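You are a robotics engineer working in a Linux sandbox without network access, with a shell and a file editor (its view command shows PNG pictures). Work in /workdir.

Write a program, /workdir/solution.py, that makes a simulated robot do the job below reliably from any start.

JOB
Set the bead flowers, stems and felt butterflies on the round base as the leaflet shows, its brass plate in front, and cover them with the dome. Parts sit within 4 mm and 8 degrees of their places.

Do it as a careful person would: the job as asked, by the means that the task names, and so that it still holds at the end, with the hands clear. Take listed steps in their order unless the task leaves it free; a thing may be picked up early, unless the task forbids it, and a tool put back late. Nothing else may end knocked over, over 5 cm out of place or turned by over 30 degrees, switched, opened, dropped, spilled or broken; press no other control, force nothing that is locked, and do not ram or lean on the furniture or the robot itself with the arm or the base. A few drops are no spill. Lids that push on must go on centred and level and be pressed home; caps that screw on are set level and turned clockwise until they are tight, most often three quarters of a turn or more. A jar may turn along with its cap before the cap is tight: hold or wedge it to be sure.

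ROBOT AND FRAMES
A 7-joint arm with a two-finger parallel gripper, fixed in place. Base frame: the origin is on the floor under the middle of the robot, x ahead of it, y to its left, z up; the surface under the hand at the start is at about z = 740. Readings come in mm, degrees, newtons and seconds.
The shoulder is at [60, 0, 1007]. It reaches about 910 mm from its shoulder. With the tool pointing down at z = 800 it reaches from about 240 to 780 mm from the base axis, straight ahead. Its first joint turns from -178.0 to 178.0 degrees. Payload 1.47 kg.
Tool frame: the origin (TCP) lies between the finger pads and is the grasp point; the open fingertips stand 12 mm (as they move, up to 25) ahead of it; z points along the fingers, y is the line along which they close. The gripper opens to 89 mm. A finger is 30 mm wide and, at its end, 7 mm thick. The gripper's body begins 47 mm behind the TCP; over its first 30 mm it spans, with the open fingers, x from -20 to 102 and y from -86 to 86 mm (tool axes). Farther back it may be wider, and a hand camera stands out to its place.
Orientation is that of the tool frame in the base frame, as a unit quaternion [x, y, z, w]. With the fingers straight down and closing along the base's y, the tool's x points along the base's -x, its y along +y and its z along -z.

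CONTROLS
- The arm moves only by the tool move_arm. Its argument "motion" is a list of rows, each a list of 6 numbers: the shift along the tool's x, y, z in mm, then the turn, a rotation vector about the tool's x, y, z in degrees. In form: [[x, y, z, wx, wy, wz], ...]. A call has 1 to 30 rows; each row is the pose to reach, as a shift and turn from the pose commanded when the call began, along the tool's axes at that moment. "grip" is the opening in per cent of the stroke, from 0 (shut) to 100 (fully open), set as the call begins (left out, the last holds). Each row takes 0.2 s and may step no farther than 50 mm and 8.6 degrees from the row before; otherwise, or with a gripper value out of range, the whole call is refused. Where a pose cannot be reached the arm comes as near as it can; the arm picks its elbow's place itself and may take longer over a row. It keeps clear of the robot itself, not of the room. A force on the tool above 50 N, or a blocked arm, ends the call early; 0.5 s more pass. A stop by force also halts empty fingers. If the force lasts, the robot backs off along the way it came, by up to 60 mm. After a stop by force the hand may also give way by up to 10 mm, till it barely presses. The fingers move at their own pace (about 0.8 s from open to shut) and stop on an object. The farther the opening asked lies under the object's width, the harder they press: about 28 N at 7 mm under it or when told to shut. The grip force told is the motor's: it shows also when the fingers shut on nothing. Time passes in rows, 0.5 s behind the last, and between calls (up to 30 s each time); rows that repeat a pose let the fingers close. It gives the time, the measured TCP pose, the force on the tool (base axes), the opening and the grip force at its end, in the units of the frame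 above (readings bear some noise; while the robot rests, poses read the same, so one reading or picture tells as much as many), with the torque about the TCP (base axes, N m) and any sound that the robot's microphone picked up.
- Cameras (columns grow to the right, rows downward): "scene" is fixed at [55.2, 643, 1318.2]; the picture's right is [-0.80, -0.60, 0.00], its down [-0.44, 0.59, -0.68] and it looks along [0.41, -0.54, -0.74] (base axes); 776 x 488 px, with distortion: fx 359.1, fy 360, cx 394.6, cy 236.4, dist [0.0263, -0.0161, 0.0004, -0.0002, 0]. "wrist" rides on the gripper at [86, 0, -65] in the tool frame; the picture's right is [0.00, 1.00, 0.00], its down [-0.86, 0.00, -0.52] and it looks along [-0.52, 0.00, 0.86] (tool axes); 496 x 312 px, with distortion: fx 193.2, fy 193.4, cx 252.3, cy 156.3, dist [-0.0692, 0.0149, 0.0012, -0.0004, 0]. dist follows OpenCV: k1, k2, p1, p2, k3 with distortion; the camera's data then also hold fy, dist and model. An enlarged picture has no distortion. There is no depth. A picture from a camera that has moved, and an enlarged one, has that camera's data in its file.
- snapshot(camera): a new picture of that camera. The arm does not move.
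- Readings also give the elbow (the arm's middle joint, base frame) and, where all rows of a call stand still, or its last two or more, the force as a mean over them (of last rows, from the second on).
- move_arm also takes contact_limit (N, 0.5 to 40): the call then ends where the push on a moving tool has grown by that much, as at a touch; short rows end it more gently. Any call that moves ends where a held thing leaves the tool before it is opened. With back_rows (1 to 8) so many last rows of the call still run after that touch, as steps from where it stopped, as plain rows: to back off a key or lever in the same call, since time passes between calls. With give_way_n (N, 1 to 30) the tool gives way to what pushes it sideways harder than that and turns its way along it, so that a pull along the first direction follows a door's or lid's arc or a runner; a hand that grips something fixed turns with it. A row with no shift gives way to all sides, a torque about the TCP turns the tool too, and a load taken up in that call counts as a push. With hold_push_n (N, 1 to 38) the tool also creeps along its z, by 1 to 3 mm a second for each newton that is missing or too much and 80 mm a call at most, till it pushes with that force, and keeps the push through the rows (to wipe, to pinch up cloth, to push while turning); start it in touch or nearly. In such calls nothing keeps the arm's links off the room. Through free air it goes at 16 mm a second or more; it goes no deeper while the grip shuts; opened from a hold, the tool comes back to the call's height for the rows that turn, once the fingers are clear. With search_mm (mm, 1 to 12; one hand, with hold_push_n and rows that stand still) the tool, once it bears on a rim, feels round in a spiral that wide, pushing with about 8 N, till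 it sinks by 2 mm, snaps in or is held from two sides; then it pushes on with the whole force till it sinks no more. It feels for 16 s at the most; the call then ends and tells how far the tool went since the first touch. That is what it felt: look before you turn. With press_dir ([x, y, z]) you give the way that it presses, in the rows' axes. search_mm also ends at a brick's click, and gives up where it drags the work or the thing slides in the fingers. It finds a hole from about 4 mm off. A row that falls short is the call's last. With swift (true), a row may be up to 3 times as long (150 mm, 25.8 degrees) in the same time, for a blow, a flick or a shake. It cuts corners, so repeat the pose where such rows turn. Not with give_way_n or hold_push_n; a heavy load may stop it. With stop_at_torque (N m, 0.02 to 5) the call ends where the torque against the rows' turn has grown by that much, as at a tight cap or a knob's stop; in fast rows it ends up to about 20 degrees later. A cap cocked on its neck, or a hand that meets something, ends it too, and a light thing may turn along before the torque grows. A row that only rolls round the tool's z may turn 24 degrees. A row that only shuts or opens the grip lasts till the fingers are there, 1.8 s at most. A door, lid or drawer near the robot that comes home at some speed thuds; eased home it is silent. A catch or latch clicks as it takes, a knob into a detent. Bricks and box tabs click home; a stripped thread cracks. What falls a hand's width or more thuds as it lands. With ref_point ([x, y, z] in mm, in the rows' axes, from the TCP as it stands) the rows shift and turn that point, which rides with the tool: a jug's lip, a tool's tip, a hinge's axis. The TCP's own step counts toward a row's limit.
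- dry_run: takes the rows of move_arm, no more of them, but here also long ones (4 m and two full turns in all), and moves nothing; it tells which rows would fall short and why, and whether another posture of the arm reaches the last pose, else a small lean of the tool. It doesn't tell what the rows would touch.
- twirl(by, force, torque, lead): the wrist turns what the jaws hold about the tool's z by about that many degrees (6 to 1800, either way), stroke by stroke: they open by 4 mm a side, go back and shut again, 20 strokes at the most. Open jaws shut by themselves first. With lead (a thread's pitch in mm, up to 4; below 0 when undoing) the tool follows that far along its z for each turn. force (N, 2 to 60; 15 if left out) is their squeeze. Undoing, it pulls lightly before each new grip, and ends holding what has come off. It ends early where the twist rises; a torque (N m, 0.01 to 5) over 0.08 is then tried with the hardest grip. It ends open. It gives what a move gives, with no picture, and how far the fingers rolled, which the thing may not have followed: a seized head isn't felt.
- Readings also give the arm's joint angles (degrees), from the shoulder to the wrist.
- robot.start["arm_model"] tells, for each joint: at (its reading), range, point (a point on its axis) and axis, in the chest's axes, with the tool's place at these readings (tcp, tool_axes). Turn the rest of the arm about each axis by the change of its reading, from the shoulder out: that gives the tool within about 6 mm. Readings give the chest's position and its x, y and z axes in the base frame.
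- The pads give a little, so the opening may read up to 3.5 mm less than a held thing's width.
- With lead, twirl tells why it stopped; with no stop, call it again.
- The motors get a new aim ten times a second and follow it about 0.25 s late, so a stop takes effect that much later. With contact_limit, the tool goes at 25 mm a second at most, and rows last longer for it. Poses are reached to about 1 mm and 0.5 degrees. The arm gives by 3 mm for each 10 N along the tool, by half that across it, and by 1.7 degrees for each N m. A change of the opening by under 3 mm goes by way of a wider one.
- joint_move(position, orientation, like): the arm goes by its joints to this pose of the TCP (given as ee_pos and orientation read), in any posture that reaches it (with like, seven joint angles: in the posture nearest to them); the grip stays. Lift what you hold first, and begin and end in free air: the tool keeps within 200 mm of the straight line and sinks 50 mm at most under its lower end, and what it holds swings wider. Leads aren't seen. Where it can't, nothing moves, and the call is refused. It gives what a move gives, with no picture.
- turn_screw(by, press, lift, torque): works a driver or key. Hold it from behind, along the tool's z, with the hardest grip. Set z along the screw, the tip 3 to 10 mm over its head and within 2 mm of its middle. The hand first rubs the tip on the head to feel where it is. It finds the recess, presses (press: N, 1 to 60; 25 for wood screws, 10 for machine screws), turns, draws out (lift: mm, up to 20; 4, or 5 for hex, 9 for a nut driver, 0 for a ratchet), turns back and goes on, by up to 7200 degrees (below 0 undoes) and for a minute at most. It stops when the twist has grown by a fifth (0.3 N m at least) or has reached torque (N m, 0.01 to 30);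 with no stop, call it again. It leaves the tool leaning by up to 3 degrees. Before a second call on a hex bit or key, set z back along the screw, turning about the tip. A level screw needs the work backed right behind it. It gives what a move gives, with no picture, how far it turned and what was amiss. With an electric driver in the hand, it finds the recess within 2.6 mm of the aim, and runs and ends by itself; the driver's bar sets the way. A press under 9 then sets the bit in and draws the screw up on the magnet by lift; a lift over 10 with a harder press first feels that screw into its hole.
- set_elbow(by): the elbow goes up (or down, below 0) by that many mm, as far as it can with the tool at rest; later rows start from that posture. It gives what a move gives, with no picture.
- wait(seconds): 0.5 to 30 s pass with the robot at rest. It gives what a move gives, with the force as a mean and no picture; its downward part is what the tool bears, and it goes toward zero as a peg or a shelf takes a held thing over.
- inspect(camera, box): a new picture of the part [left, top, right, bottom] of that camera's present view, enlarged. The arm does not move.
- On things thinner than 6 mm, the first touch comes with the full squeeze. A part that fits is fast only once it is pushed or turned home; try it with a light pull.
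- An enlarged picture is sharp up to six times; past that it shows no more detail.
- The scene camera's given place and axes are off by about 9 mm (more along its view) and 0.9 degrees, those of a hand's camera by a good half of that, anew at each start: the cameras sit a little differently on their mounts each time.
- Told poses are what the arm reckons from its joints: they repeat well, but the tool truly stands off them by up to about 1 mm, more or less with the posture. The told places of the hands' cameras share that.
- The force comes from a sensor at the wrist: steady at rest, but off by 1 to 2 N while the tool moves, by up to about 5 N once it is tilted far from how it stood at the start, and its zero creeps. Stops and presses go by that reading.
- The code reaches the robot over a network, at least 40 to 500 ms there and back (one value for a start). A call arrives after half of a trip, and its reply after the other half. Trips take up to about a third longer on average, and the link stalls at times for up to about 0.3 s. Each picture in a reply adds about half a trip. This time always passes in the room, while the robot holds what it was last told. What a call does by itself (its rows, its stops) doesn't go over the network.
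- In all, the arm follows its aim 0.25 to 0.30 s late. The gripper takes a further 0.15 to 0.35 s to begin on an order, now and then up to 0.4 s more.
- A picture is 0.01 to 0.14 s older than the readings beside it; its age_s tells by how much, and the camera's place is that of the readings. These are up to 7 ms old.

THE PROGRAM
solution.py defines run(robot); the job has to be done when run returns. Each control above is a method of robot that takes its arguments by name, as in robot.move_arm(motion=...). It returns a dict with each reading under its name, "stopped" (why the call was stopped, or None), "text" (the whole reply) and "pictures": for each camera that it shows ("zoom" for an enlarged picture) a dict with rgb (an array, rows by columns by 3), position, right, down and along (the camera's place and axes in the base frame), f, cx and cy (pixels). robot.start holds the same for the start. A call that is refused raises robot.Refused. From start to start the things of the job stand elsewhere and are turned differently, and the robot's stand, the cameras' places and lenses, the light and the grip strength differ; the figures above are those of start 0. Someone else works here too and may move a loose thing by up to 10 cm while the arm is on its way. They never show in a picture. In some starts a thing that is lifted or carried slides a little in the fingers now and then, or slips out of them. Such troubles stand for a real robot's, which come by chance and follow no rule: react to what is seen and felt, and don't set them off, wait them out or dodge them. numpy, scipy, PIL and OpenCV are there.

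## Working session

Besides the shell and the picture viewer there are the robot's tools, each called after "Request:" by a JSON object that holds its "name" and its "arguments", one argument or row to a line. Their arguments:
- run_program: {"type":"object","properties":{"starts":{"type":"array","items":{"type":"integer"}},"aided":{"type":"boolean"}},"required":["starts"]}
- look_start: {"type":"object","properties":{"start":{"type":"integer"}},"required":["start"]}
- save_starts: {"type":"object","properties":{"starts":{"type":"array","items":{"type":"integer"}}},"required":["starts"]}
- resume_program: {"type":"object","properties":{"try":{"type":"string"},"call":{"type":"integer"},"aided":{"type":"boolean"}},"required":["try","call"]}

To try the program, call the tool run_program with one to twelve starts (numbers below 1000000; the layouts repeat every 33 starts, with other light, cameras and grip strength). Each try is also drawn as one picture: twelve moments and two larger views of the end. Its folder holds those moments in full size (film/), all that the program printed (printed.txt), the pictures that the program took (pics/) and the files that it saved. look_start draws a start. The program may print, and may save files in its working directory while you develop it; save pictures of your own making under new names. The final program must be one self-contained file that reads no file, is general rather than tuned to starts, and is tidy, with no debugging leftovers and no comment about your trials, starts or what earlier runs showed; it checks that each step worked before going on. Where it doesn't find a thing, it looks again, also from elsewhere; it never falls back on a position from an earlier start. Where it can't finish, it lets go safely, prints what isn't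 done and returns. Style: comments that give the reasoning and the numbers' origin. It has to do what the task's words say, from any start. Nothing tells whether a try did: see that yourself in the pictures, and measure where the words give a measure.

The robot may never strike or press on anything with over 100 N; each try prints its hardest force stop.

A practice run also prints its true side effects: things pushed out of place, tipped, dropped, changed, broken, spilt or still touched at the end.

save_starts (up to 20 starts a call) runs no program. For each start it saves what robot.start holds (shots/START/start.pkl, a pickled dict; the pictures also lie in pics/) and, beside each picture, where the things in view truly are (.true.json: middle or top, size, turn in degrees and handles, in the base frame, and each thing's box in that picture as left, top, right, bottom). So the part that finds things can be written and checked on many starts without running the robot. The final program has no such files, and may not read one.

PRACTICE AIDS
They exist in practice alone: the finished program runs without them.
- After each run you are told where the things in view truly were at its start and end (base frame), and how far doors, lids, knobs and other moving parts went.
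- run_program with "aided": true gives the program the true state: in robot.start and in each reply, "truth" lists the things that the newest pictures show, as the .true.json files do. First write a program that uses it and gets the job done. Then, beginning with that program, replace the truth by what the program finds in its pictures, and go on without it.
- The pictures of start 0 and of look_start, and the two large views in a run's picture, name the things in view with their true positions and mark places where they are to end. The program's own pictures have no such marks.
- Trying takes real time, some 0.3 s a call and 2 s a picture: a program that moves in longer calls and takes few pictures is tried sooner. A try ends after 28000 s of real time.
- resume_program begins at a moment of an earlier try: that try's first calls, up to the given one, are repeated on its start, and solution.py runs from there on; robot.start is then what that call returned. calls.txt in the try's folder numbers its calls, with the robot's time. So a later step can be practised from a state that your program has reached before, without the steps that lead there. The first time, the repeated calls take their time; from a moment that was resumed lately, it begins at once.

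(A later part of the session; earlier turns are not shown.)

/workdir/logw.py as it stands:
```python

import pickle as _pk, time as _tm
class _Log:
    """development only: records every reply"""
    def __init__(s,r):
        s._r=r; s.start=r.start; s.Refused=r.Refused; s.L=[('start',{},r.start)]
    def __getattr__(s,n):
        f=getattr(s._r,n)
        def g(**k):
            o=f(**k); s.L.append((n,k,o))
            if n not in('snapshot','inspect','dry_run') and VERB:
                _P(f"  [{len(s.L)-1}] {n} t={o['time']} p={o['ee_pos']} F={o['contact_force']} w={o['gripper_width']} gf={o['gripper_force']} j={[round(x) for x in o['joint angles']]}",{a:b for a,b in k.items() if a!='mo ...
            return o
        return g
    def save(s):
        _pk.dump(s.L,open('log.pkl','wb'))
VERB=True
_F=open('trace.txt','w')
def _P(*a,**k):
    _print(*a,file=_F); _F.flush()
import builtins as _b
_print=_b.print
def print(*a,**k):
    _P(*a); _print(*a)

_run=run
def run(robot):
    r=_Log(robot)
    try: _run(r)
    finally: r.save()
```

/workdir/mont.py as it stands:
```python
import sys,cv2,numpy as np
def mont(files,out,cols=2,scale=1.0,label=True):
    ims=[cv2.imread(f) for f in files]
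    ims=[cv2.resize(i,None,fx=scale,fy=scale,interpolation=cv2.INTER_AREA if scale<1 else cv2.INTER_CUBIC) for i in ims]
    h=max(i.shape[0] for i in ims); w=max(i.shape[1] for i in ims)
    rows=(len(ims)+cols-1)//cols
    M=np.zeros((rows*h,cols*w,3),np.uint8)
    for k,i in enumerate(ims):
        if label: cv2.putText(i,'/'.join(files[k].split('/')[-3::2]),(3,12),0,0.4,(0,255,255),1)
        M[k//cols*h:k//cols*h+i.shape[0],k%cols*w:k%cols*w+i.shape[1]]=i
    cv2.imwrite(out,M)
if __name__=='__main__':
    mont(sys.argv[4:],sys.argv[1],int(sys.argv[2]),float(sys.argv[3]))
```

View /workdir/m.png

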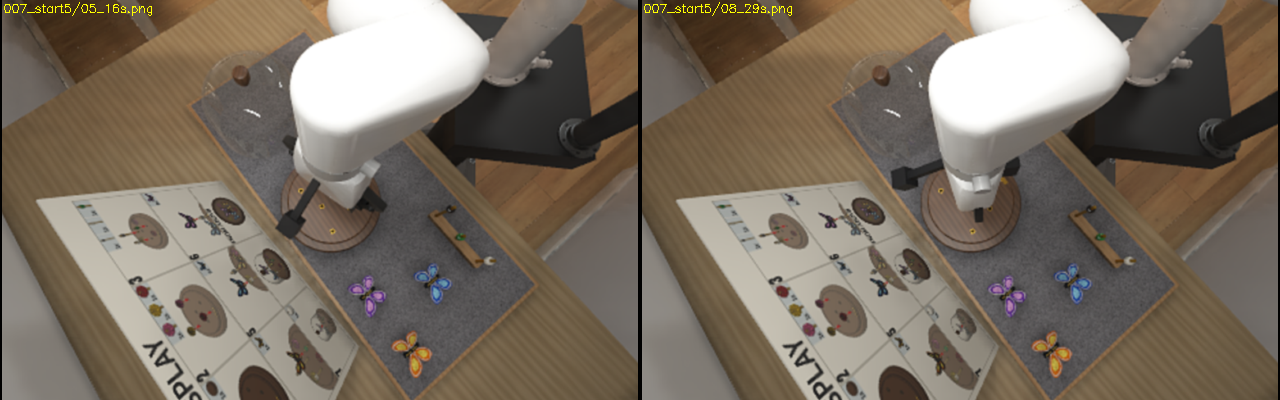

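```bash
cd /workdir; cat > core0.py <<'E'
import numpy as np, cv2
from scipy.spatial.transform import Rotation
from scipy.optimize import least_squares
from scipy.ndimage import map_coordinates, gaussian_filter
UP=np.array([0,0,1.])
def rotv(v): return Rotation.from_rotvec(v,degrees=True).as_matrix()
def rz(a): return rotv([0,0,a])
def heading(a): return rz(a)[:,0]
def tool(yaw,lean=0.): return rz(yaw)@rotv([0,-lean,0])@np.diag([-1.,1,-1])
def tip(w): return 55*np.sqrt(1-((w/2-9)/55)**2)-30
MOUNT_P=np.array([86.35,0,-65.25]); _s=.517; _c=(1-_s*_s)**.5
MOUNT_R=np.array([[0,-_c,-_s],[1,0,0],[0,-_s,_c]])
class View:
    def __init__(s,pic,fix):
        s.pic=pic; s.rgb=pic.get('rgb'); s.f=np.array([pic['f'],pic.get('fy',pic['f'])]); s.c=np.array([pic['cx'],pic['cy']]); s.dist=pic.get('dist')
        U,_,V=np.linalg.svd(np.stack([pic['right'],pic['down'],pic['along']],1)); s.A0=U@V; s.p0=np.array(pic['position'],float)
        s.R=s.A0@MOUNT_R.T; s.tcp=s.p0-s.R@MOUNT_P
        s.fix(fix)
    def fix(s,x):
        s.p=s.p0+s.A0@x[:3]; s.A=s.A0@rotv(x[3:6]); return s
    def depth(s,P): return (np.asarray(P)-s.p)@s.A[:,2]
    def project(s,P):
        Q=(np.asarray(P,float)-s.p)@s.A; z=np.maximum(Q[...,2],1.); x=Q[...,0]/z; y=Q[...,1]/z
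        if s.dist is not None:
            k1,k2,p1,p2,k3=s.dist; r=x*x+y*y; g=1+k1*r+k2*r*r+k3*r**3
            x,y=x*g+2*p1*x*y+p2*(r+2*x*x), y*g+p1*(r+2*y*y)+2*p2*x*y
        return np.stack([x,y],-1)*s.f+s.c
    def flat(s,c,z,half,res):
        n=int(2*half/res)+1; g=(np.arange(n)-(n-1)/2)*res
        X,Y=np.meshgrid(c[0]+g,c[1]+g)
        uv=s.project(np.stack([X,Y,np.full_like(X,z)],-1)).astype(np.float32)
        return cv2.remap(s.rgb,uv[...,0],uv[...,1],cv2.INTER_CUBIC).astype(np.float32),g
HOLES=np.array([[0,-53],[-50,35],[50,35],[36,-18],[-36,-18],[0,22.]])
def ringk(r0,r1,res):
    n=int(8/res); g=np.arange(-n,n+1)*res; r=np.hypot(*np.meshgrid(g,g)); k=((r>=r0)&(r<r1)).astype(np.float32); return k/k.sum()
def holes(v,c,z):
    res=.5; im,g=v.flat(c,z,95,res)
    L=np.log(im[...,:2].mean(-1)+8)
    s=cv2.filter2D(L,-1,ringk(3.6,4.6,res)-ringk(0,2.5,res)); s[cv2.erode((im.sum(-1)>0).astype(np.uint8),np.ones((21,21)))==0]=0
    s[np.hypot(*np.meshgrid(g,g))>78]=0
    mx=(s==cv2.dilate(s,np.ones((21,21))))&(s>.3)
    out=[]; lum=gaussian_filter(v.rgb[...,:2].astype(float).mean(-1),.6)
    for i,j in sorted(zip(*np.nonzero(mx)),key=lambda t:-s[t])[:6]:
        p=np.array([c[0]+g[j],c[1]+g[i]])
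        for it in range(2):
            th=np.arange(32)*np.pi/16; d=np.stack([np.cos(th),np.sin(th)],-1); r=np.arange(1.5,5,.05)
            P=p+d[:,None]*r[None,:,None]; uv=v.project(np.concatenate([P,np.full(P.shape[:2]+(1,),z)],-1))
            rr=r[np.gradient(map_coordinates(lum,[uv[...,1],uv[...,0]],order=3),axis=1).argmax(1)]
            p=p+least_squares(lambda x:d@x[:2]+x[2]-rr,[0,0,3],loss='soft_l1',f_scale=.1).x[:2]
        out.append(p)
    return out
class Arm:
    def __init__(s,robot):
        s.r=robot; s.cal=np.zeros(6); s.read(robot.start); s.lens=robot.start['pictures']['wrist']
    def read(s,o):
        s.o=o; s.p=np.array(o['ee_pos'],float); s.R=Rotation.from_quat(o['orientation']).as_matrix(); s.w=o['gripper_width']; s.F=np.array(o['contact_force']); return o
    def go(s,p,R=None,step=45.,ang=8.,hold=0,**kw):
        R=s.R if R is None else R
        while True:
            d=s.R.T@(np.array(p,float)-s.p); w=Rotation.from_matrix(s.R.T@R).as_rotvec(degrees=True)
            n=max(1,int(np.ceil(max(np.linalg.norm(d)/step,np.linalg.norm(w)/ang))))
            rows=[[float(x) for x in np.r_[d,w]*k/n] for k in range(1,n+1)]
            part=n>30-hold
            o=s.read(s.r.move_arm(motion=rows[:24] if part else rows+[rows[-1]]*hold,**kw))
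            if o['stopped'] or not part: return o
    def grip(s,w,n=1): return s.read(s.r.move_arm(motion=[[0.]*6]*n,grip=float(np.clip(w/.888,0,100))))
    def wait(s,t=.5): return s.read(s.r.wait(seconds=t))
    def take(s,o,k):
        v=View(o['pictures'][k],s.cal); s.p,s.R=v.tcp,v.R; return v
    def snap(s): return s.take(s.r.snapshot(camera='wrist'),'wrist')
    def zoom(s,P,half):
        A=s.R@MOUNT_R; v=View(dict(s.lens,position=s.p+s.R@MOUNT_P,right=A[:,0],down=A[:,1],along=A[:,2]),s.cal)
        u,w=v.project(P); h=np.clip(v.f[0]*half/v.depth(P),26,156); b=h*496/312
        u=np.clip(u,b,496-b); w=np.clip(w,h,312-h)
        return s.take(s.r.inspect(camera='wrist',box=[int(u-b),int(w-h),int(u+b),int(w+h)]),'zoom')
def truth(a):
    T={t['name']:t for t in a.r.start['truth']}; T.update({t['name']:t for t in a.o['truth']}); return T
def calibrate(a):
    T=truth(a)['round walnut base']; c=np.array(T['centre'][:2]); B=np.array([*c,780]); obs=[]
    W=HOLES@rz(T['yaw'])[:2,:2].T+c
    for yaw,lean,h,back in ((-100,0,130,0),(-60,-20,110,0),(-20,0,130,-60),(20,20,100,60)):
        a.go(B+[0,0,h]-heading(yaw)*back,tool(yaw,lean),hold=1); v=a.zoom(B,85)
        for p in holes(v,c,780):
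            d=np.linalg.norm(W-p,axis=1)
            if d.min()<13: obs.append((v,d.argmin(),v.project([*p,780])))
    def f(x):
        P=np.c_[HOLES@rz(x[9])[:2,:2].T+x[6:8],np.full(6,x[8])]
        return np.concatenate([(v.fix(x).project(P[i])-uv)*v.depth(P[i])/v.f for v,i,uv in obs])
    s=least_squares(f,np.r_[np.zeros(6),c,780,T['yaw']],loss='soft_l1',f_scale=.3)
    a.cal=s.x[:6]; print('cal',len(obs),s.x.round(2),np.sqrt((s.fun**2).mean()).round(3))
    return s.x[6:9],s.x[9]
def save(v,n): cv2.imwrite(n+'.png',v.rgb[::-1,::-1,::-1])
E
cat core0.py > solution.py; cat >> solution.py <<'E'
def run(robot):
    a=Arm(robot); B,by=calibrate(a); T=truth(a)
    H=np.c_[HOLES@rz(by)[:2,:2].T+B[:2],np.full(6,B[2])]
    names=['red bead flower','yellow bead flower','pink bead flower','short brass stem','medium brass stem','long brass stem']
    for i,n in enumerate(names):
        P=np.array(T[n]['centre']); top=T[n]['foot_top_z'][1]
        fl=i<3
        yaw=-20 if fl else -45
        z=767.5+tip(31) if fl else top-22+tip(13)
        a.go([*a.p[:2],920]); a.go([*P[:2],920],tool(yaw),grip=55 if fl else 35); a.go([*P[:2],z+25],hold=1); save(a.zoom([*P[:2],top-10],30),f'a{i}')
        a.go([*P[:2],z],tool(yaw),step=15); a.grip(0); a.wait(); 
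        a.go([*P[:2],z+30],step=10); a.go([*P[:2],920])
        zz=z-750+B[2]+3
        a.go([*H[i][:2],920],tool(0),step=35); a.go([*H[i][:2],zz],tool(0),step=30,hold=1); a.go([*H[i][:2],zz],tool(0),hold=1)
        save(a.zoom(H[i]+[0,0,15 if fl else (top-750)/2],30 if fl else 50),f'b{i}')
        o=a.go(a.p-[0,0,24],step=3,contact_limit=5); a.wait()
        print(n,'depth',round(zz-3-a.p[2],1))
        save(a.zoom(H[i]+[0,0,5 if fl else (top-750)/2-10],30 if fl else 50),f'c{i}')
        a.grip(a.w+14); a.go([*a.p[:2],920])
    for n,i,h in (('orange felt butterfly',3,51.5),('blue felt butterfly',4,75.5),('purple felt butterfly',5,99.5)):
        P=np.array(T[n]['centre']); R=tool(45,20); f=heading(45)
        G=np.array([*P[:2],796])+f*19-R[:,2]*(tip(62)-8)
        a.go([*a.p[:2],950]); a.go([*G[:2],950],R,grip=88); a.go(G+[0,0,40],R,hold=1); save(a.zoom(P,35),f'a{i+3}'); a.go(G,R,step=15); a.grip(0); a.wait()
        save(a.zoom(P,35),f'b{i+3}')
        a.go(G+[0,0,30],step=10); a.go([*G[:2],950]); 
        off=G-[*P[:2],764]; Q=H[i]+[0,0,h-16+3]
        a.go([*(Q+off)[:2],950],R,step=35); a.go(Q+off,R,step=30,hold=1); a.go(Q+off,R,hold=1); save(a.zoom(Q+[0,0,12],35),f'c{i+3}')
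        o=a.go(a.p-[0,0,17],step=3,contact_limit=2.5); a.wait(); print(n,'depth',round((Q+off)[2]-3-a.p[2],1)); save(a.zoom(Q,35),f'd{i+3}')
        a.grip(78); a.go([*a.p[:2],950])
    save(a.zoom(B+[0,0,50],80),'e')
E
cat logw.py >> solution.py; sed -i 's/_P(\*a); _print(\*a)/_P(*a)/' solution.py logw.py
```

```text
(no output)
```

Request:
{"name": "run_program", "arguments": {
  "starts": [5],
  "aided": true
}}

```text
start 5: the program ran to its end; ended at 213 s after 174 calls; force stops 0; side effects: none; picture: runs/008_start5/film.png
truly, at the start (base frame, mm): round walnut base middle [414.0, 378.0, 765.0], turned -45.0 degrees; red bead flower middle [463.0, 124.0, 765.0], turned -45.0 degrees; yellow bead flower middle [509.0, 78.0, 765.0], turned -45.0 degrees; pink bead flower middle [417.0, 170.0, 765.0], turned -45.0 degrees; short brass stem middle [166.0, 421.0, 776.0], turned -45.0 degrees; orange felt butterfly middle [247.0, 622.0, 781.0], turned -45.0 degrees; medium brass stem middle [127.0, 460.0, 788.0], turned -45.0 degrees; blue felt butterfly middle [216.0, 506.0, 781.0], turned -45.0 degrees; long brass stem middle [205.0, 382.0, 800.0], turned -45.0 degrees; purple felt butterfly middle [329.0, 541.0, 781.0], turned -45.0 degrees; clear display dome middle [587.0, 212.0, 831.0], turned -45.0 degrees; grey bead board middle [378.0, 343.0, 757.0], turned -45.0 degrees; dome display leaflet middle [552.0, 569.0, 873.0], turned -42.0 degrees
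truly, at the end (base frame, mm): round walnut base middle [414.0, 378.0, 765.0], turned -45.0 degrees; yellow bead flower middle [403.0, 438.0, 780.0], turned -24.0 degrees; pink bead flower middle [473.0, 368.0, 780.0], turned -24.0 degrees; short brass stem middle [427.0, 341.0, 790.0], turned 0.0 degrees; orange felt butterfly middle [428.0, 342.0, 822.0], turned -44.0 degrees; medium brass stem middle [378.0, 391.0, 802.0], turned 3.0 degrees; blue felt butterfly middle [383.0, 392.0, 846.0], turned -44.0 degrees; long brass stem middle [426.0, 401.0, 785.0], turned -83.0 degrees; purple felt butterfly middle [437.0, 422.0, 795.0], turned -51.0 degrees; clear display dome middle [589.0, 216.0, 831.0], turned -45.0 degrees; grey bead board middle [378.0, 343.0, 757.0], turned -45.0 degrees; dome display leaflet middle [552.0, 569.0, 873.0], turned -42.0 degrees
```

```bash
cd /workdir; R=runs/008_start5; grep -E "^[a-z]|limit|wait" $R/trace.txt | sed 's/j=\[[^]]*\]//' | cut -c1-190; python3 mont.py m.png 4 0.8 $R/[abc][0-5].png;  python3 mont.py m2.png 4 0.8 $R/[abcd]6.png $R/[abcd]7.png $R/[abcd]8.png $R/e.png
```

```text
cal 24 [-2.4300e+00 -3.7100e+00  1.4100e+00  2.0000e-02  1.3000e-01 -2.0000e-01
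  [15] wait t=20.6 p=[463.1, 124.4, 792.7] F=[0.2, 0.1, 0.0] w=30.8 gf=24.9  {'seconds': 0.5} 
  [22] move_arm t=29.5 p=[376.5, 341.2, 821.7] F=[0.4, -0.3, 0.6] w=30.8 gf=25.4  {'contact_limit': 5} stopped in row 4: the force on the tool changed by as much as was asked; the commanded 
  [23] wait t=30.6 p=[376.5, 341.1, 821.3] F=[0.5, 0.2, -0.1] w=30.8 gf=25.2  {'seconds': 0.5} 
red bead flower depth 1.8
  [33] wait t=43.2 p=[509.6, 78.0, 792.3] F=[0.2, 0.0, 0.2] w=30.8 gf=25.3  {'seconds': 0.5} 
  [40] move_arm t=54.0 p=[403.5, 438.2, 806.7] F=[0.3, -0.4, 0.0] w=30.8 gf=24.9  {'contact_limit': 5} stopped in row 8: the force on the tool changed by as much as was asked; the commanded 
  [41] wait t=55.1 p=[404.0, 437.6, 806.7] F=[0.6, 0.7, -0.2] w=30.8 gf=25.1  {'seconds': 0.5} 
yellow bead flower depth 16.4
  [51] wait t=66.6 p=[418.0, 170.5, 792.6] F=[0.0, 0.1, 0.3] w=30.8 gf=25.1  {'seconds': 0.5} 
  [58] move_arm t=76.4 p=[474.0, 367.4, 807.2] F=[1.5, 1.1, 0.3] w=30.8 gf=24.8  {'contact_limit': 5} stopped in row 9: the force on the tool changed by as much as was asked; the commanded p
  [59] wait t=77.5 p=[474.1, 367.4, 807.2] F=[1.1, 1.1, -0.1] w=30.8 gf=24.8  {'seconds': 0.5} 
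pink bead flower depth 15.9
  [69] wait t=88.3 p=[166.6, 421.4, 803.5] F=[0.3, 0.6, 0.0] w=13.3 gf=24.7  {'seconds': 0.5} 
  [76] move_arm t=97.1 p=[425.2, 339.3, 833.4] F=[0.6, 0.9, 0.0] w=13.3 gf=24.6  {'contact_limit': 5} stopped in row 4: the force on the tool changed by as much as was asked; the commanded p
  [77] wait t=98.2 p=[425.3, 339.3, 833.3] F=[0.4, 0.6, -0.4] w=13.3 gf=25.0  {'seconds': 0.5} 
short brass stem depth 1.7
  [87] wait t=108.8 p=[128.2, 460.2, 828.1] F=[0.2, 0.5, 0.1] w=13.3 gf=25.1  {'seconds': 0.5} 
  [94] move_arm t=117.3 p=[376.5, 390.7, 857.9] F=[0.4, 0.0, 0.0] w=13.3 gf=24.5  {'contact_limit': 5} stopped in row 4: the force on the tool changed by as much as was asked; the commanded 
  [95] wait t=118.4 p=[376.6, 390.9, 857.9] F=[0.3, 0.1, -0.2] w=13.3 gf=24.8  {'seconds': 0.5} 
medium brass stem depth 1.1
  [105] wait t=128.5 p=[205.1, 382.0, 853.0] F=[0.7, 0.3, -0.2] w=13.3 gf=24.6  {'seconds': 0.5} 
  [112] move_arm t=137.7 p=[430.0, 393.0, 870.2] F=[0.3, 0.5, -0.3] w=13.3 gf=25.0  {'contact_limit': 5} stopped in row 8: the force on the tool changed by as much as was asked; the commande
  [113] wait t=138.8 p=[429.4, 393.2, 870.1] F=[0.5, 0.2, -0.6] w=13.3 gf=25.1  {'seconds': 0.5} 
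long brass stem depth 13.9
  [123] wait t=151.7 p=[258.1, 632.3, 808.8] F=[0.4, 0.2, 0.2] w=61.2 gf=24.3  {'seconds': 0.5} 
  [131] move_arm t=163.7 p=[436.5, 350.6, 859.0] F=[0.2, 0.5, -0.3] w=61.2 gf=24.0  {'contact_limit': 2.5} stopped in row 4: the force on the tool changed by as much as was asked; the comman
  [132] wait t=164.8 p=[436.5, 350.7, 859.0] F=[0.6, 0.4, -0.4] w=61.2 gf=24.0  {'seconds': 0.5} 
orange felt butterfly depth 1.2
  [142] wait t=176.6 p=[226.7, 517.3, 807.4] F=[0.4, -0.2, -0.2] w=61.2 gf=24.0  {'seconds': 0.5} 
  [150] move_arm t=186.2 p=[385.7, 400.6, 872.4] F=[0.2, 0.4, 0.6] w=61.2 gf=24.6  {'contact_limit': 2.5} stopped in row 6: the force on the tool changed by as much as was asked; the command
  [151] wait t=187.3 p=[385.9, 400.6, 872.4] F=[0.4, 0.5, 0.5] w=61.2 gf=24.1  {'seconds': 0.5} 
blue felt butterfly depth 11.8
  [161] wait t=199.7 p=[339.5, 551.3, 807.9] F=[0.3, 0.1, 0.2] w=61.2 gf=24.2  {'seconds': 0.5} 
  [169] move_arm t=208.8 p=[440.6, 403.2, 894.9] F=[0.3, 0.1, -0.3] w=61.2 gf=24.6  {'contact_limit': 2.5} 
  [170] wait t=209.9 p=[440.7, 403.2, 895.2] F=[0.0, 0.2, -0.1] w=61.2 gf=24.5  {'seconds': 0.5} 
purple felt butterfly depth 13.0
```

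View /workdir/m.png

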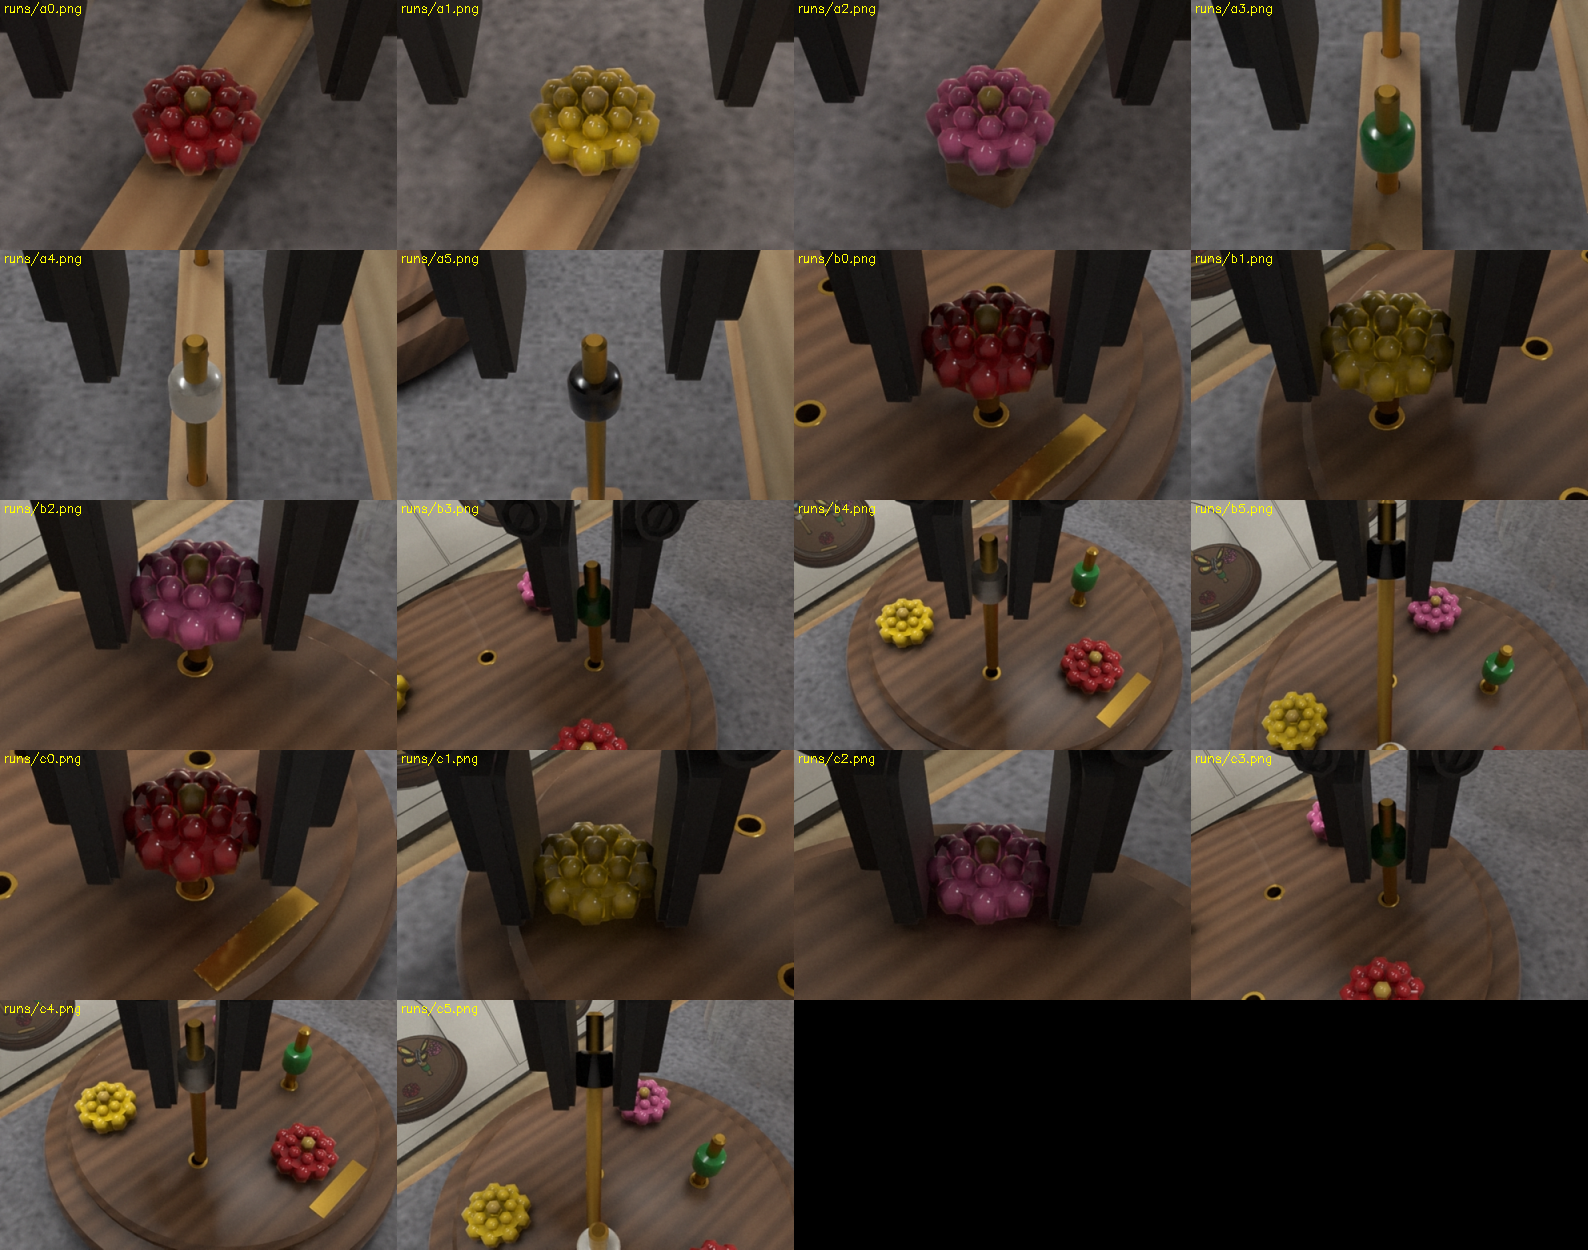

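View /workdir/m2.png

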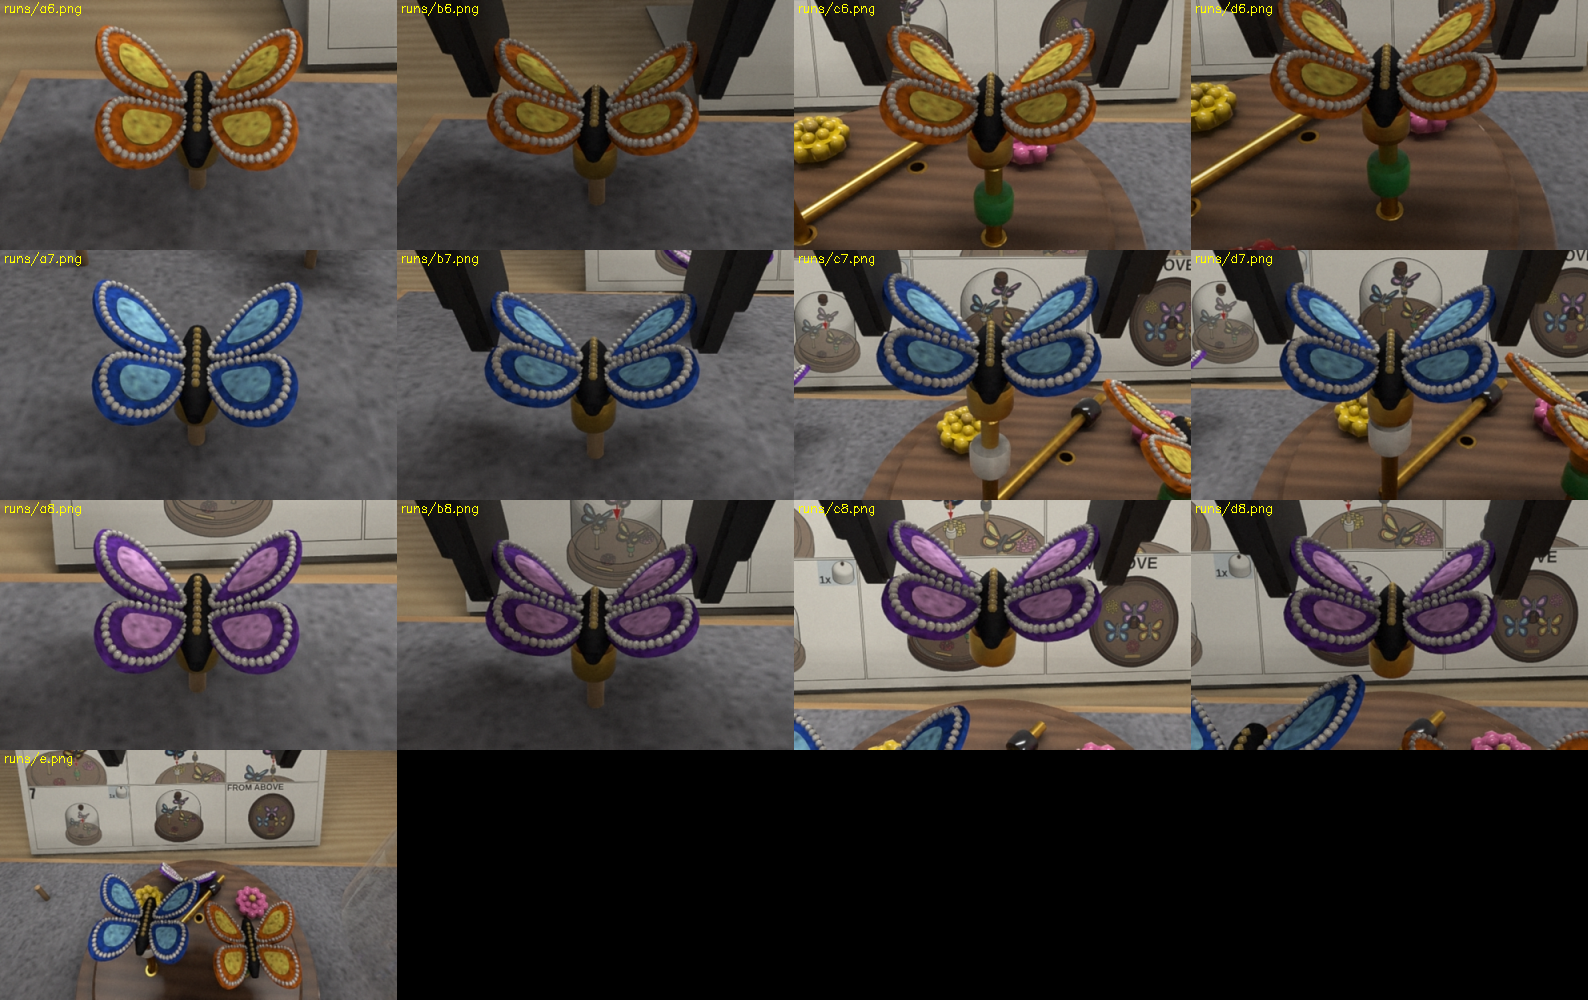

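```bash
cd /workdir; grep -m1 "stopped in row" runs/008_start5/trace.txt | sed 's/.*stopped in/stopped in/'; cat core0.py > solution.py; cat >> solution.py <<'E'
def show(a,tag):
    T={t['name']:t for t in a.o['truth']}
    print(tag,[(k.split()[0],v['centre'],v['yaw'],v['tilt']) for k,v in T.items() if 'base' in k or 'stem' in k or 'dome' in k and 'leaf' not in k or 'butter' in k])
def run(robot):
    a=Arm(robot); B,by=calibrate(a); T=truth(a)
    # friction twist with the open fingertips
    a.go(B+[0,0,30],tool(-45),grip=100); a.go(B+[0,0,5],step=3,contact_limit=4); print('touch',a.p-B)
    o=a.read(robot.move_arm(motion=[[0,0,0,0,0,3*k] for k in range(1,8)],hold_push_n=12)); print(o['wrist_torque'],o['contact_force'])
    a.go(B+[0,0,100],tool(-45)); a.snap(); a.wait(); show(a,'twisted')
    B,by=calibrate(a)
    H=np.c_[HOLES@rz(by)[:2,:2].T+B[:2],np.full(6,B[2])]
    names=['red bead flower','yellow bead flower','pink bead flower','short brass stem','medium brass stem','long brass stem']
    for i,n in list(enumerate(names))[3:]:
        P=np.array(T[n]['centre']); top=T[n]['foot_top_z'][1]
        z=top-22+tip(13)
        a.go([*a.p[:2],970]); a.go([*P[:2],970],tool(-45),grip=35); a.go([*P[:2],z+25],hold=1)
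        a.go([*P[:2],z],tool(-45),step=15); a.grip(0); a.wait(); 
        a.go([*P[:2],z+30],step=10); a.go([*P[:2],970])
        zz=z-750+B[2]+2
        a.go([*H[i][:2],970],tool(0),step=35); a.go([*H[i][:2],zz],tool(0),step=30,hold=1); a.go([*H[i][:2],zz],tool(0),hold=1)
        o=a.read(robot.move_arm(motion=[[0]*6]*3,hold_push_n=12,search_mm=3)); print(o['text'][:400]); a.wait()
        print(n,'depth',round(zz-2-a.p[2],1),a.F); p0=a.p.copy()
        for d in ([0,0,2],[0,0,5],[0,0,2],[0,1,2],[0,2,2],[0,3,2],[0,-2,2],[0,0,2],[0,0,0]):
            a.go(p0+d,step=1,hold=2); print(d,(a.p-p0).round(1),a.F)
        a.grip(a.w+14); a.go([*a.p[:2],970]); a.snap(); a.wait(); show(a,n)
        if i==4:
            M=(H[3]+H[4])/2; R=tool(by+90)
            a.go([*M[:2],970],R,grip=100); a.go(M+[0,0,3+tip(78)],R,step=20,hold=1); save(a.snap(),'g0'); a.grip(73,3); a.wait(); save(a.snap(),'g1')
            for k in range(3):
                Q=rz(-15); a.go(B+Q@(a.p-B),Q@a.R,ang=2,hold=1); print('turn',a.F,a.o['wrist_torque']); a.snap(); a.wait(); show(a,'t')
            a.grip(88); a.go([*a.p[:2],970]); a.snap(); a.wait(); show(a,'after'); t=truth(a)['round walnut base']; B[:2]=t['centre'][:2]; by=t['yaw']
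            H=np.c_[HOLES@rz(by)[:2,:2].T+B[:2],np.full(6,B[2])]
    P=np.array(T['clear display dome']['centre']); z=893+tip(28)
    a.go([*P[:2],990],tool(0),grip=60); a.go([*P[:2],z],step=20,hold=1); a.wait(); a.grip(0); a.wait(); a.go([*P[:2],z+30],step=10,hold=3); print('dome',a.F,a.o['wrist_torque'])
    a.go([*P[:2],z+150],step=20); a.go([*B[:2],z+150],step=25); a.go([*B[:2],z+40],step=20,hold=1); save(a.snap(),'h0'); a.go([*B[:2],z+10],step=3,contact_limit=4); print('dome z',a.p[2]-z); save(a.snap(),'h1')
    a.grip(60); a.go([*a.p[:2],1020]); a.snap()
E
cat logw.py >> solution.py
```

```text
stopped in row 4: the force on the tool changed by as much as was asked; the commanded pose now lies on the row's line, as far along as the tool got
```

Request:
{"name": "run_program", "arguments": {
  "starts": [5],
  "aided": true
}}

```text
start 5: the program ran to its end; ended at 239 s after 134 calls; force stops 0; side effects: none; picture: runs/009_start5/film.png
truly, at the start (base frame, mm): round walnut base middle [414.0, 378.0, 765.0], turned -45.0 degrees; red bead flower middle [463.0, 124.0, 765.0], turned -45.0 degrees; yellow bead flower middle [509.0, 78.0, 765.0], turned -45.0 degrees; pink bead flower middle [417.0, 170.0, 765.0], turned -45.0 degrees; short brass stem middle [166.0, 421.0, 776.0], turned -45.0 degrees; orange felt butterfly middle [247.0, 622.0, 781.0], turned -45.0 degrees; medium brass stem middle [127.0, 460.0, 788.0], turned -45.0 degrees; blue felt butterfly middle [216.0, 506.0, 781.0], turned -45.0 degrees; long brass stem middle [205.0, 382.0, 800.0], turned -45.0 degrees; purple felt butterfly middle [329.0, 541.0, 781.0], turned -45.0 degrees; clear display dome middle [587.0, 212.0, 831.0], turned -45.0 degrees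; grey bead board middle [378.0, 343.0, 757.0], turned -45.0 degrees; dome display leaflet middle [552.0, 569.0, 873.0], turned -42.0 degrees
truly, at the end (base frame, mm): round walnut base middle [409.0, 384.0, 765.0], turned -48.0 degrees; red bead flower middle [463.0, 124.0, 765.0], turned -45.0 degrees; yellow bead flower middle [509.0, 78.0, 765.0], turned -45.0 degrees; pink bead flower middle [417.0, 170.0, 765.0], turned -45.0 degrees; short brass stem middle [420.0, 347.0, 790.0], turned -33.0 degrees; orange felt butterfly middle [247.0, 622.0, 781.0], turned -45.0 degrees; medium brass stem middle [374.0, 398.0, 802.0], turned -3.0 degrees; blue felt butterfly middle [216.0, 506.0, 781.0], turned -45.0 degrees; long brass stem middle [425.0, 399.0, 815.0], turned 0.0 degrees; purple felt butterfly middle [329.0, 541.0, 781.0], turned -45.0 degrees; clear display dome middle [410.0, 385.0, 853.0], turned -45.0 degrees; grey bead board middle [378.0, 343.0, 757.0], turned -45.0 degrees; dome display leaflet middle [552.0, 569.0, 873.0], turned -42.0 degrees
```

```bash
cd /workdir; R=runs/009_start5; grep -vE "^  \[|^(time|ee_pos|orient|contact|wrist|gripper|joint|elbow|chest| )" $R/trace.txt | python3 -c "
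import sys,re
for l in sys.stdin:
    l=re.sub(r\"\('(orange|blue|purple|clear)'[^)]*\),? ?\",'',l); print(l.rstrip()[:260])"; grep -E "hold_push|'grip': 82" $R/trace.txt | cut -c1-400;  python3 mont.py m.png 2 1.2 $R/[gh][0-5].png
```

```text
cal 22 [-2.9800e+00 -3.8100e+00  1.1400e+00  6.0000e-02  2.8000e-01 -4.1000e-01
touch [ 0.55728618  0.74841946 11.7976066 ]
[-0.07, 0.02, 0.25] [0.8, 0.3, 10.8]
twisted [('round', [414.0, 378.0, 765.0], -45.0, 0), ('short', [166.0, 421.0, 776.0], -45.0, 0), ('medium', [127.0, 460.0, 788.0], -45.0, 0), ('long', [205.0, 382.0, 800.0], -45.0, 0), ]
cal 23 [-2.3600e+00 -4.1500e+00  1.5400e+00  2.0000e-02  1.6000e-01 -4.2000e-01
mean force: [-0.22, -0.53, 7.09]
the tool went since the first touch: [
short brass stem depth 20.8 [-0.2  0.3  5.9]
[0, 0, 2] [-0.1 -0.2  0.1] [1.  1.  2.8]
[0, 0, 5] [-0.6 -1.2  2.3] [ 0.3  0.6 -0.4]
[0, 0, 2] [-0.5 -0.5  2.6] [ 0.2  0.1 -0.3]
[0, 1, 2] [0.2 0.  1.1] [-1.3 -1.8  0.2]
[0, 2, 2] [0.6 1.4 1.4] [ 0.3 -2.8 -1. ]
[0, 3, 2] [0.7 2.9 2.1] [ 0.7 -2.6 -0.9]
[0, -2, 2] [-0.4  1.3  3.5] [ 1.7  2.2 -0.6]
[0, 0, 2] [-0.1  0.4  2.6] [2.1 3.6 0.1]
[0, 0, 0] [-0.2  0.5  0.7] [1.7 3.8 1.1]
short brass stem [('round', [414.0, 380.0, 765.0], -44.0, 0), ('short', [427.0, 342.0, 790.0], 0.0, 0), ('medium', [127.0, 460.0, 788.0], -45.0, 0), ('long', [205.0, 382.0, 800.0], -45.0, 0), ]
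mean force: [0.34, 0.5, 7.08]
the tool went since the first touch:
medium brass stem depth 21.5 [ 0.4 -0.2  7. ]
[0, 0, 2] [-0.4  0.   0. ] [1.  1.7 3.1]
[0, 0, 5] [ 0.2 -0.7  2.2] [ 0.4  0.5 -0.7]
[0, 0, 2] [ 0.3 -0.6  2.3] [ 0.4  0.4 -0.6]
[0, 1, 2] [-1.   0.9  2.4] [ 1.1 -1.  -0.3]
[0, 2, 2] [-0.2  1.4  1.3] [-0.1 -1.2 -0.1]
[0, 3, 2] [0.6 2.2 1.5] [-0.3 -2.7 -0.6]
[0, -2, 2] [0.  0.  2.8] [ 0.8  1.9 -0.8]
[0, 0, 2] [ 0.1 -0.1  1.9] [ 0.5  1.  -0.4]
[0, 0, 0] [0.1 0.  0.8] [ 0.5  0.8 -0.3]
medium brass stem [('round', [414.0, 380.0, 765.0], -44.0, 0), ('short', [427.0, 342.0, 790.0], 0.0, 0), ('medium', [376.0, 392.0, 802.0], 1.0, 0), ('long', [205.0, 382.0, 800.0], -45.0, 0), ]
turn [ 2.7 -2.1  0.9] [-0.15, -0.07, 0.04]
t [('round', [412.0, 381.0, 765.0], -46.0, 0), ('short', [421.0, 344.0, 791.0], -7.0, 7), ('medium', [377.0, 394.0, 803.0], -6.0, 7), ('long', [205.0, 382.0, 800.0], -45.0, 0), ]
turn [ 2.  -2.6 -0.5] [-0.03, 0.09, -0.01]
t [('round', [409.0, 384.0, 765.0], -48.0, 0), ('short', [418.0, 346.0, 791.0], -32.0, 5), ('medium', [374.0, 398.0, 802.0], -3.0, 5), ('long', [205.0, 382.0, 800.0], -45.0, 0), ]
turn [ 0.4  0.3 -0.4] [-0.04, 0.05, 0.01]
t [('round', [409.0, 384.0, 765.0], -48.0, 0), ('short', [420.0, 347.0, 790.0], -33.0, 6), ('medium', [374.0, 398.0, 802.0], -3.0, 5), ('long', [205.0, 382.0, 800.0], -45.0, 0), ]
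after [('round', [409.0, 384.0, 765.0], -48.0, 0), ('short', [420.0, 347.0, 790.0], -33.0, 6), ('medium', [374.0, 398.0, 802.0], -3.0, 5), ('long', [205.0, 382.0, 800.0], -45.0, 0), ]
mean force: [0.19, -0.13, 6.91]
the tool went since the first touc
long brass stem depth 22.0 [0.7 0.6 7. ]
[0, 0, 2] [-0.5 -0.2 -0.2] [1.4 1.  4.6]
[0, 0, 5] [-1.1 -1.   2.1] [ 0.4  0.4 -0.5]
[0, 0, 2] [0.1 0.1 2.1] [ 0.3 -0.3 -0.5]
[0, 1, 2] [0.  0.2 2.1] [ 0.6 -0.2 -0.5]
[0, 2, 2] [-0.3  2.5  1.9] [ 0.6 -1.4 -0.2]
[0, 3, 2] [-0.4  2.5  1.9] [ 0.6 -1.2 -0.3]
[0, -2, 2] [ 0.2 -0.4  2.2] [-0.2  1.7  0.1]
[0, 0, 2] [ 0.3 -0.5  2.1] [-0.2  1.7  0. ]
[0, 0, 0] [ 0.  -0.5 -0.1] [-0.2  0.6  0.7]
long brass stem [('round', [409.0, 384.0, 765.0], -48.0, 0), ('short', [420.0, 347.0, 790.0], -33.0, 6), ('medium', [374.0, 398.0, 802.0], -3.0, 5), ('long', [425.0, 399.0, 815.0], 0.0, 0), ]
dome [ 0.2  0.2 -2.7] [-0.03, 0.02, 0.0]
dome z 22.027744249483362
  [11] move_arm t=17.9 p=[415.5, 380.9, 790.3] F=[0.8, 0.3, 10.8] w=91.3 gf=3.6 j=[45, 24, 2, 117, -1, 39, -66] {'hold_push_n': 12} 
  [34] move_arm t=65.2 p=[427.6, 340.6, 813.5] F=[-0.2, 0.1, 5.9] w=13.3 gf=24.8 j=[36, 18, 7, 121, -3, 41, -134] {'hold_push_n': 12, 'search_mm': 3} 
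  [60] move_arm t=120.1 p=[374.6, 391.8, 836.8] F=[0.3, 0.0, 7.0] w=13.3 gf=24.8 j=[38, 16, 14, 120, -5, 44, -127] {'hold_push_n': 12, 'search_mm': 3} 
  [78] move_arm t=148.0 p=[401.4, 365.3, 800.8] F=[2.5, 0.8, 0.3] w=78.0 gf=9.9 j=[22, 22, 26, 121, -15, 40, -167] {'grip': 82.2072072072072} 
  [105] move_arm t=198.2 p=[426.0, 397.4, 861.3] F=[0.9, 0.7, 6.9] w=13.3 gf=25.0 j=[26, 21, 23, 110, -11, 50, -124] {'hold_push_n': 12, 'search_mm': 3} 
```

View /workdir/m.png

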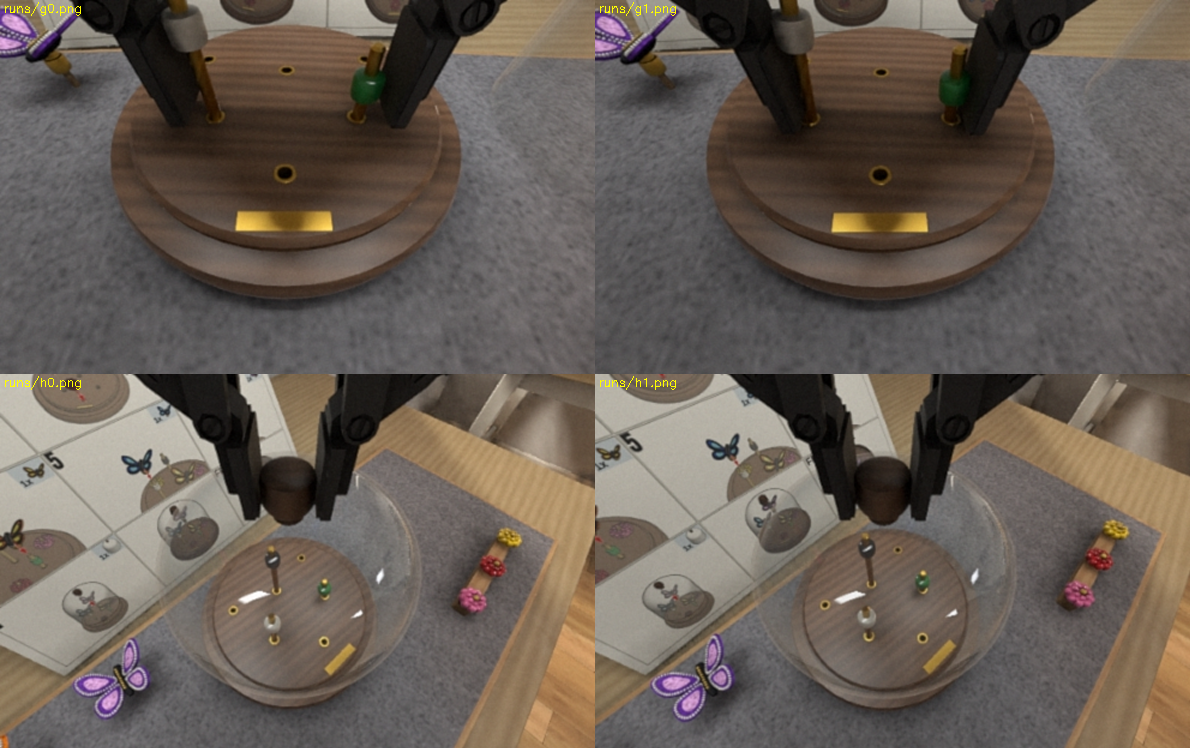

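```bash
cd /workdir; python3 mont.py m.png 5 0.7 $(for i in $(seq 1 20); do echo shots/$i/pics/000_wrist.png; done)
```

```text
(no output)
```

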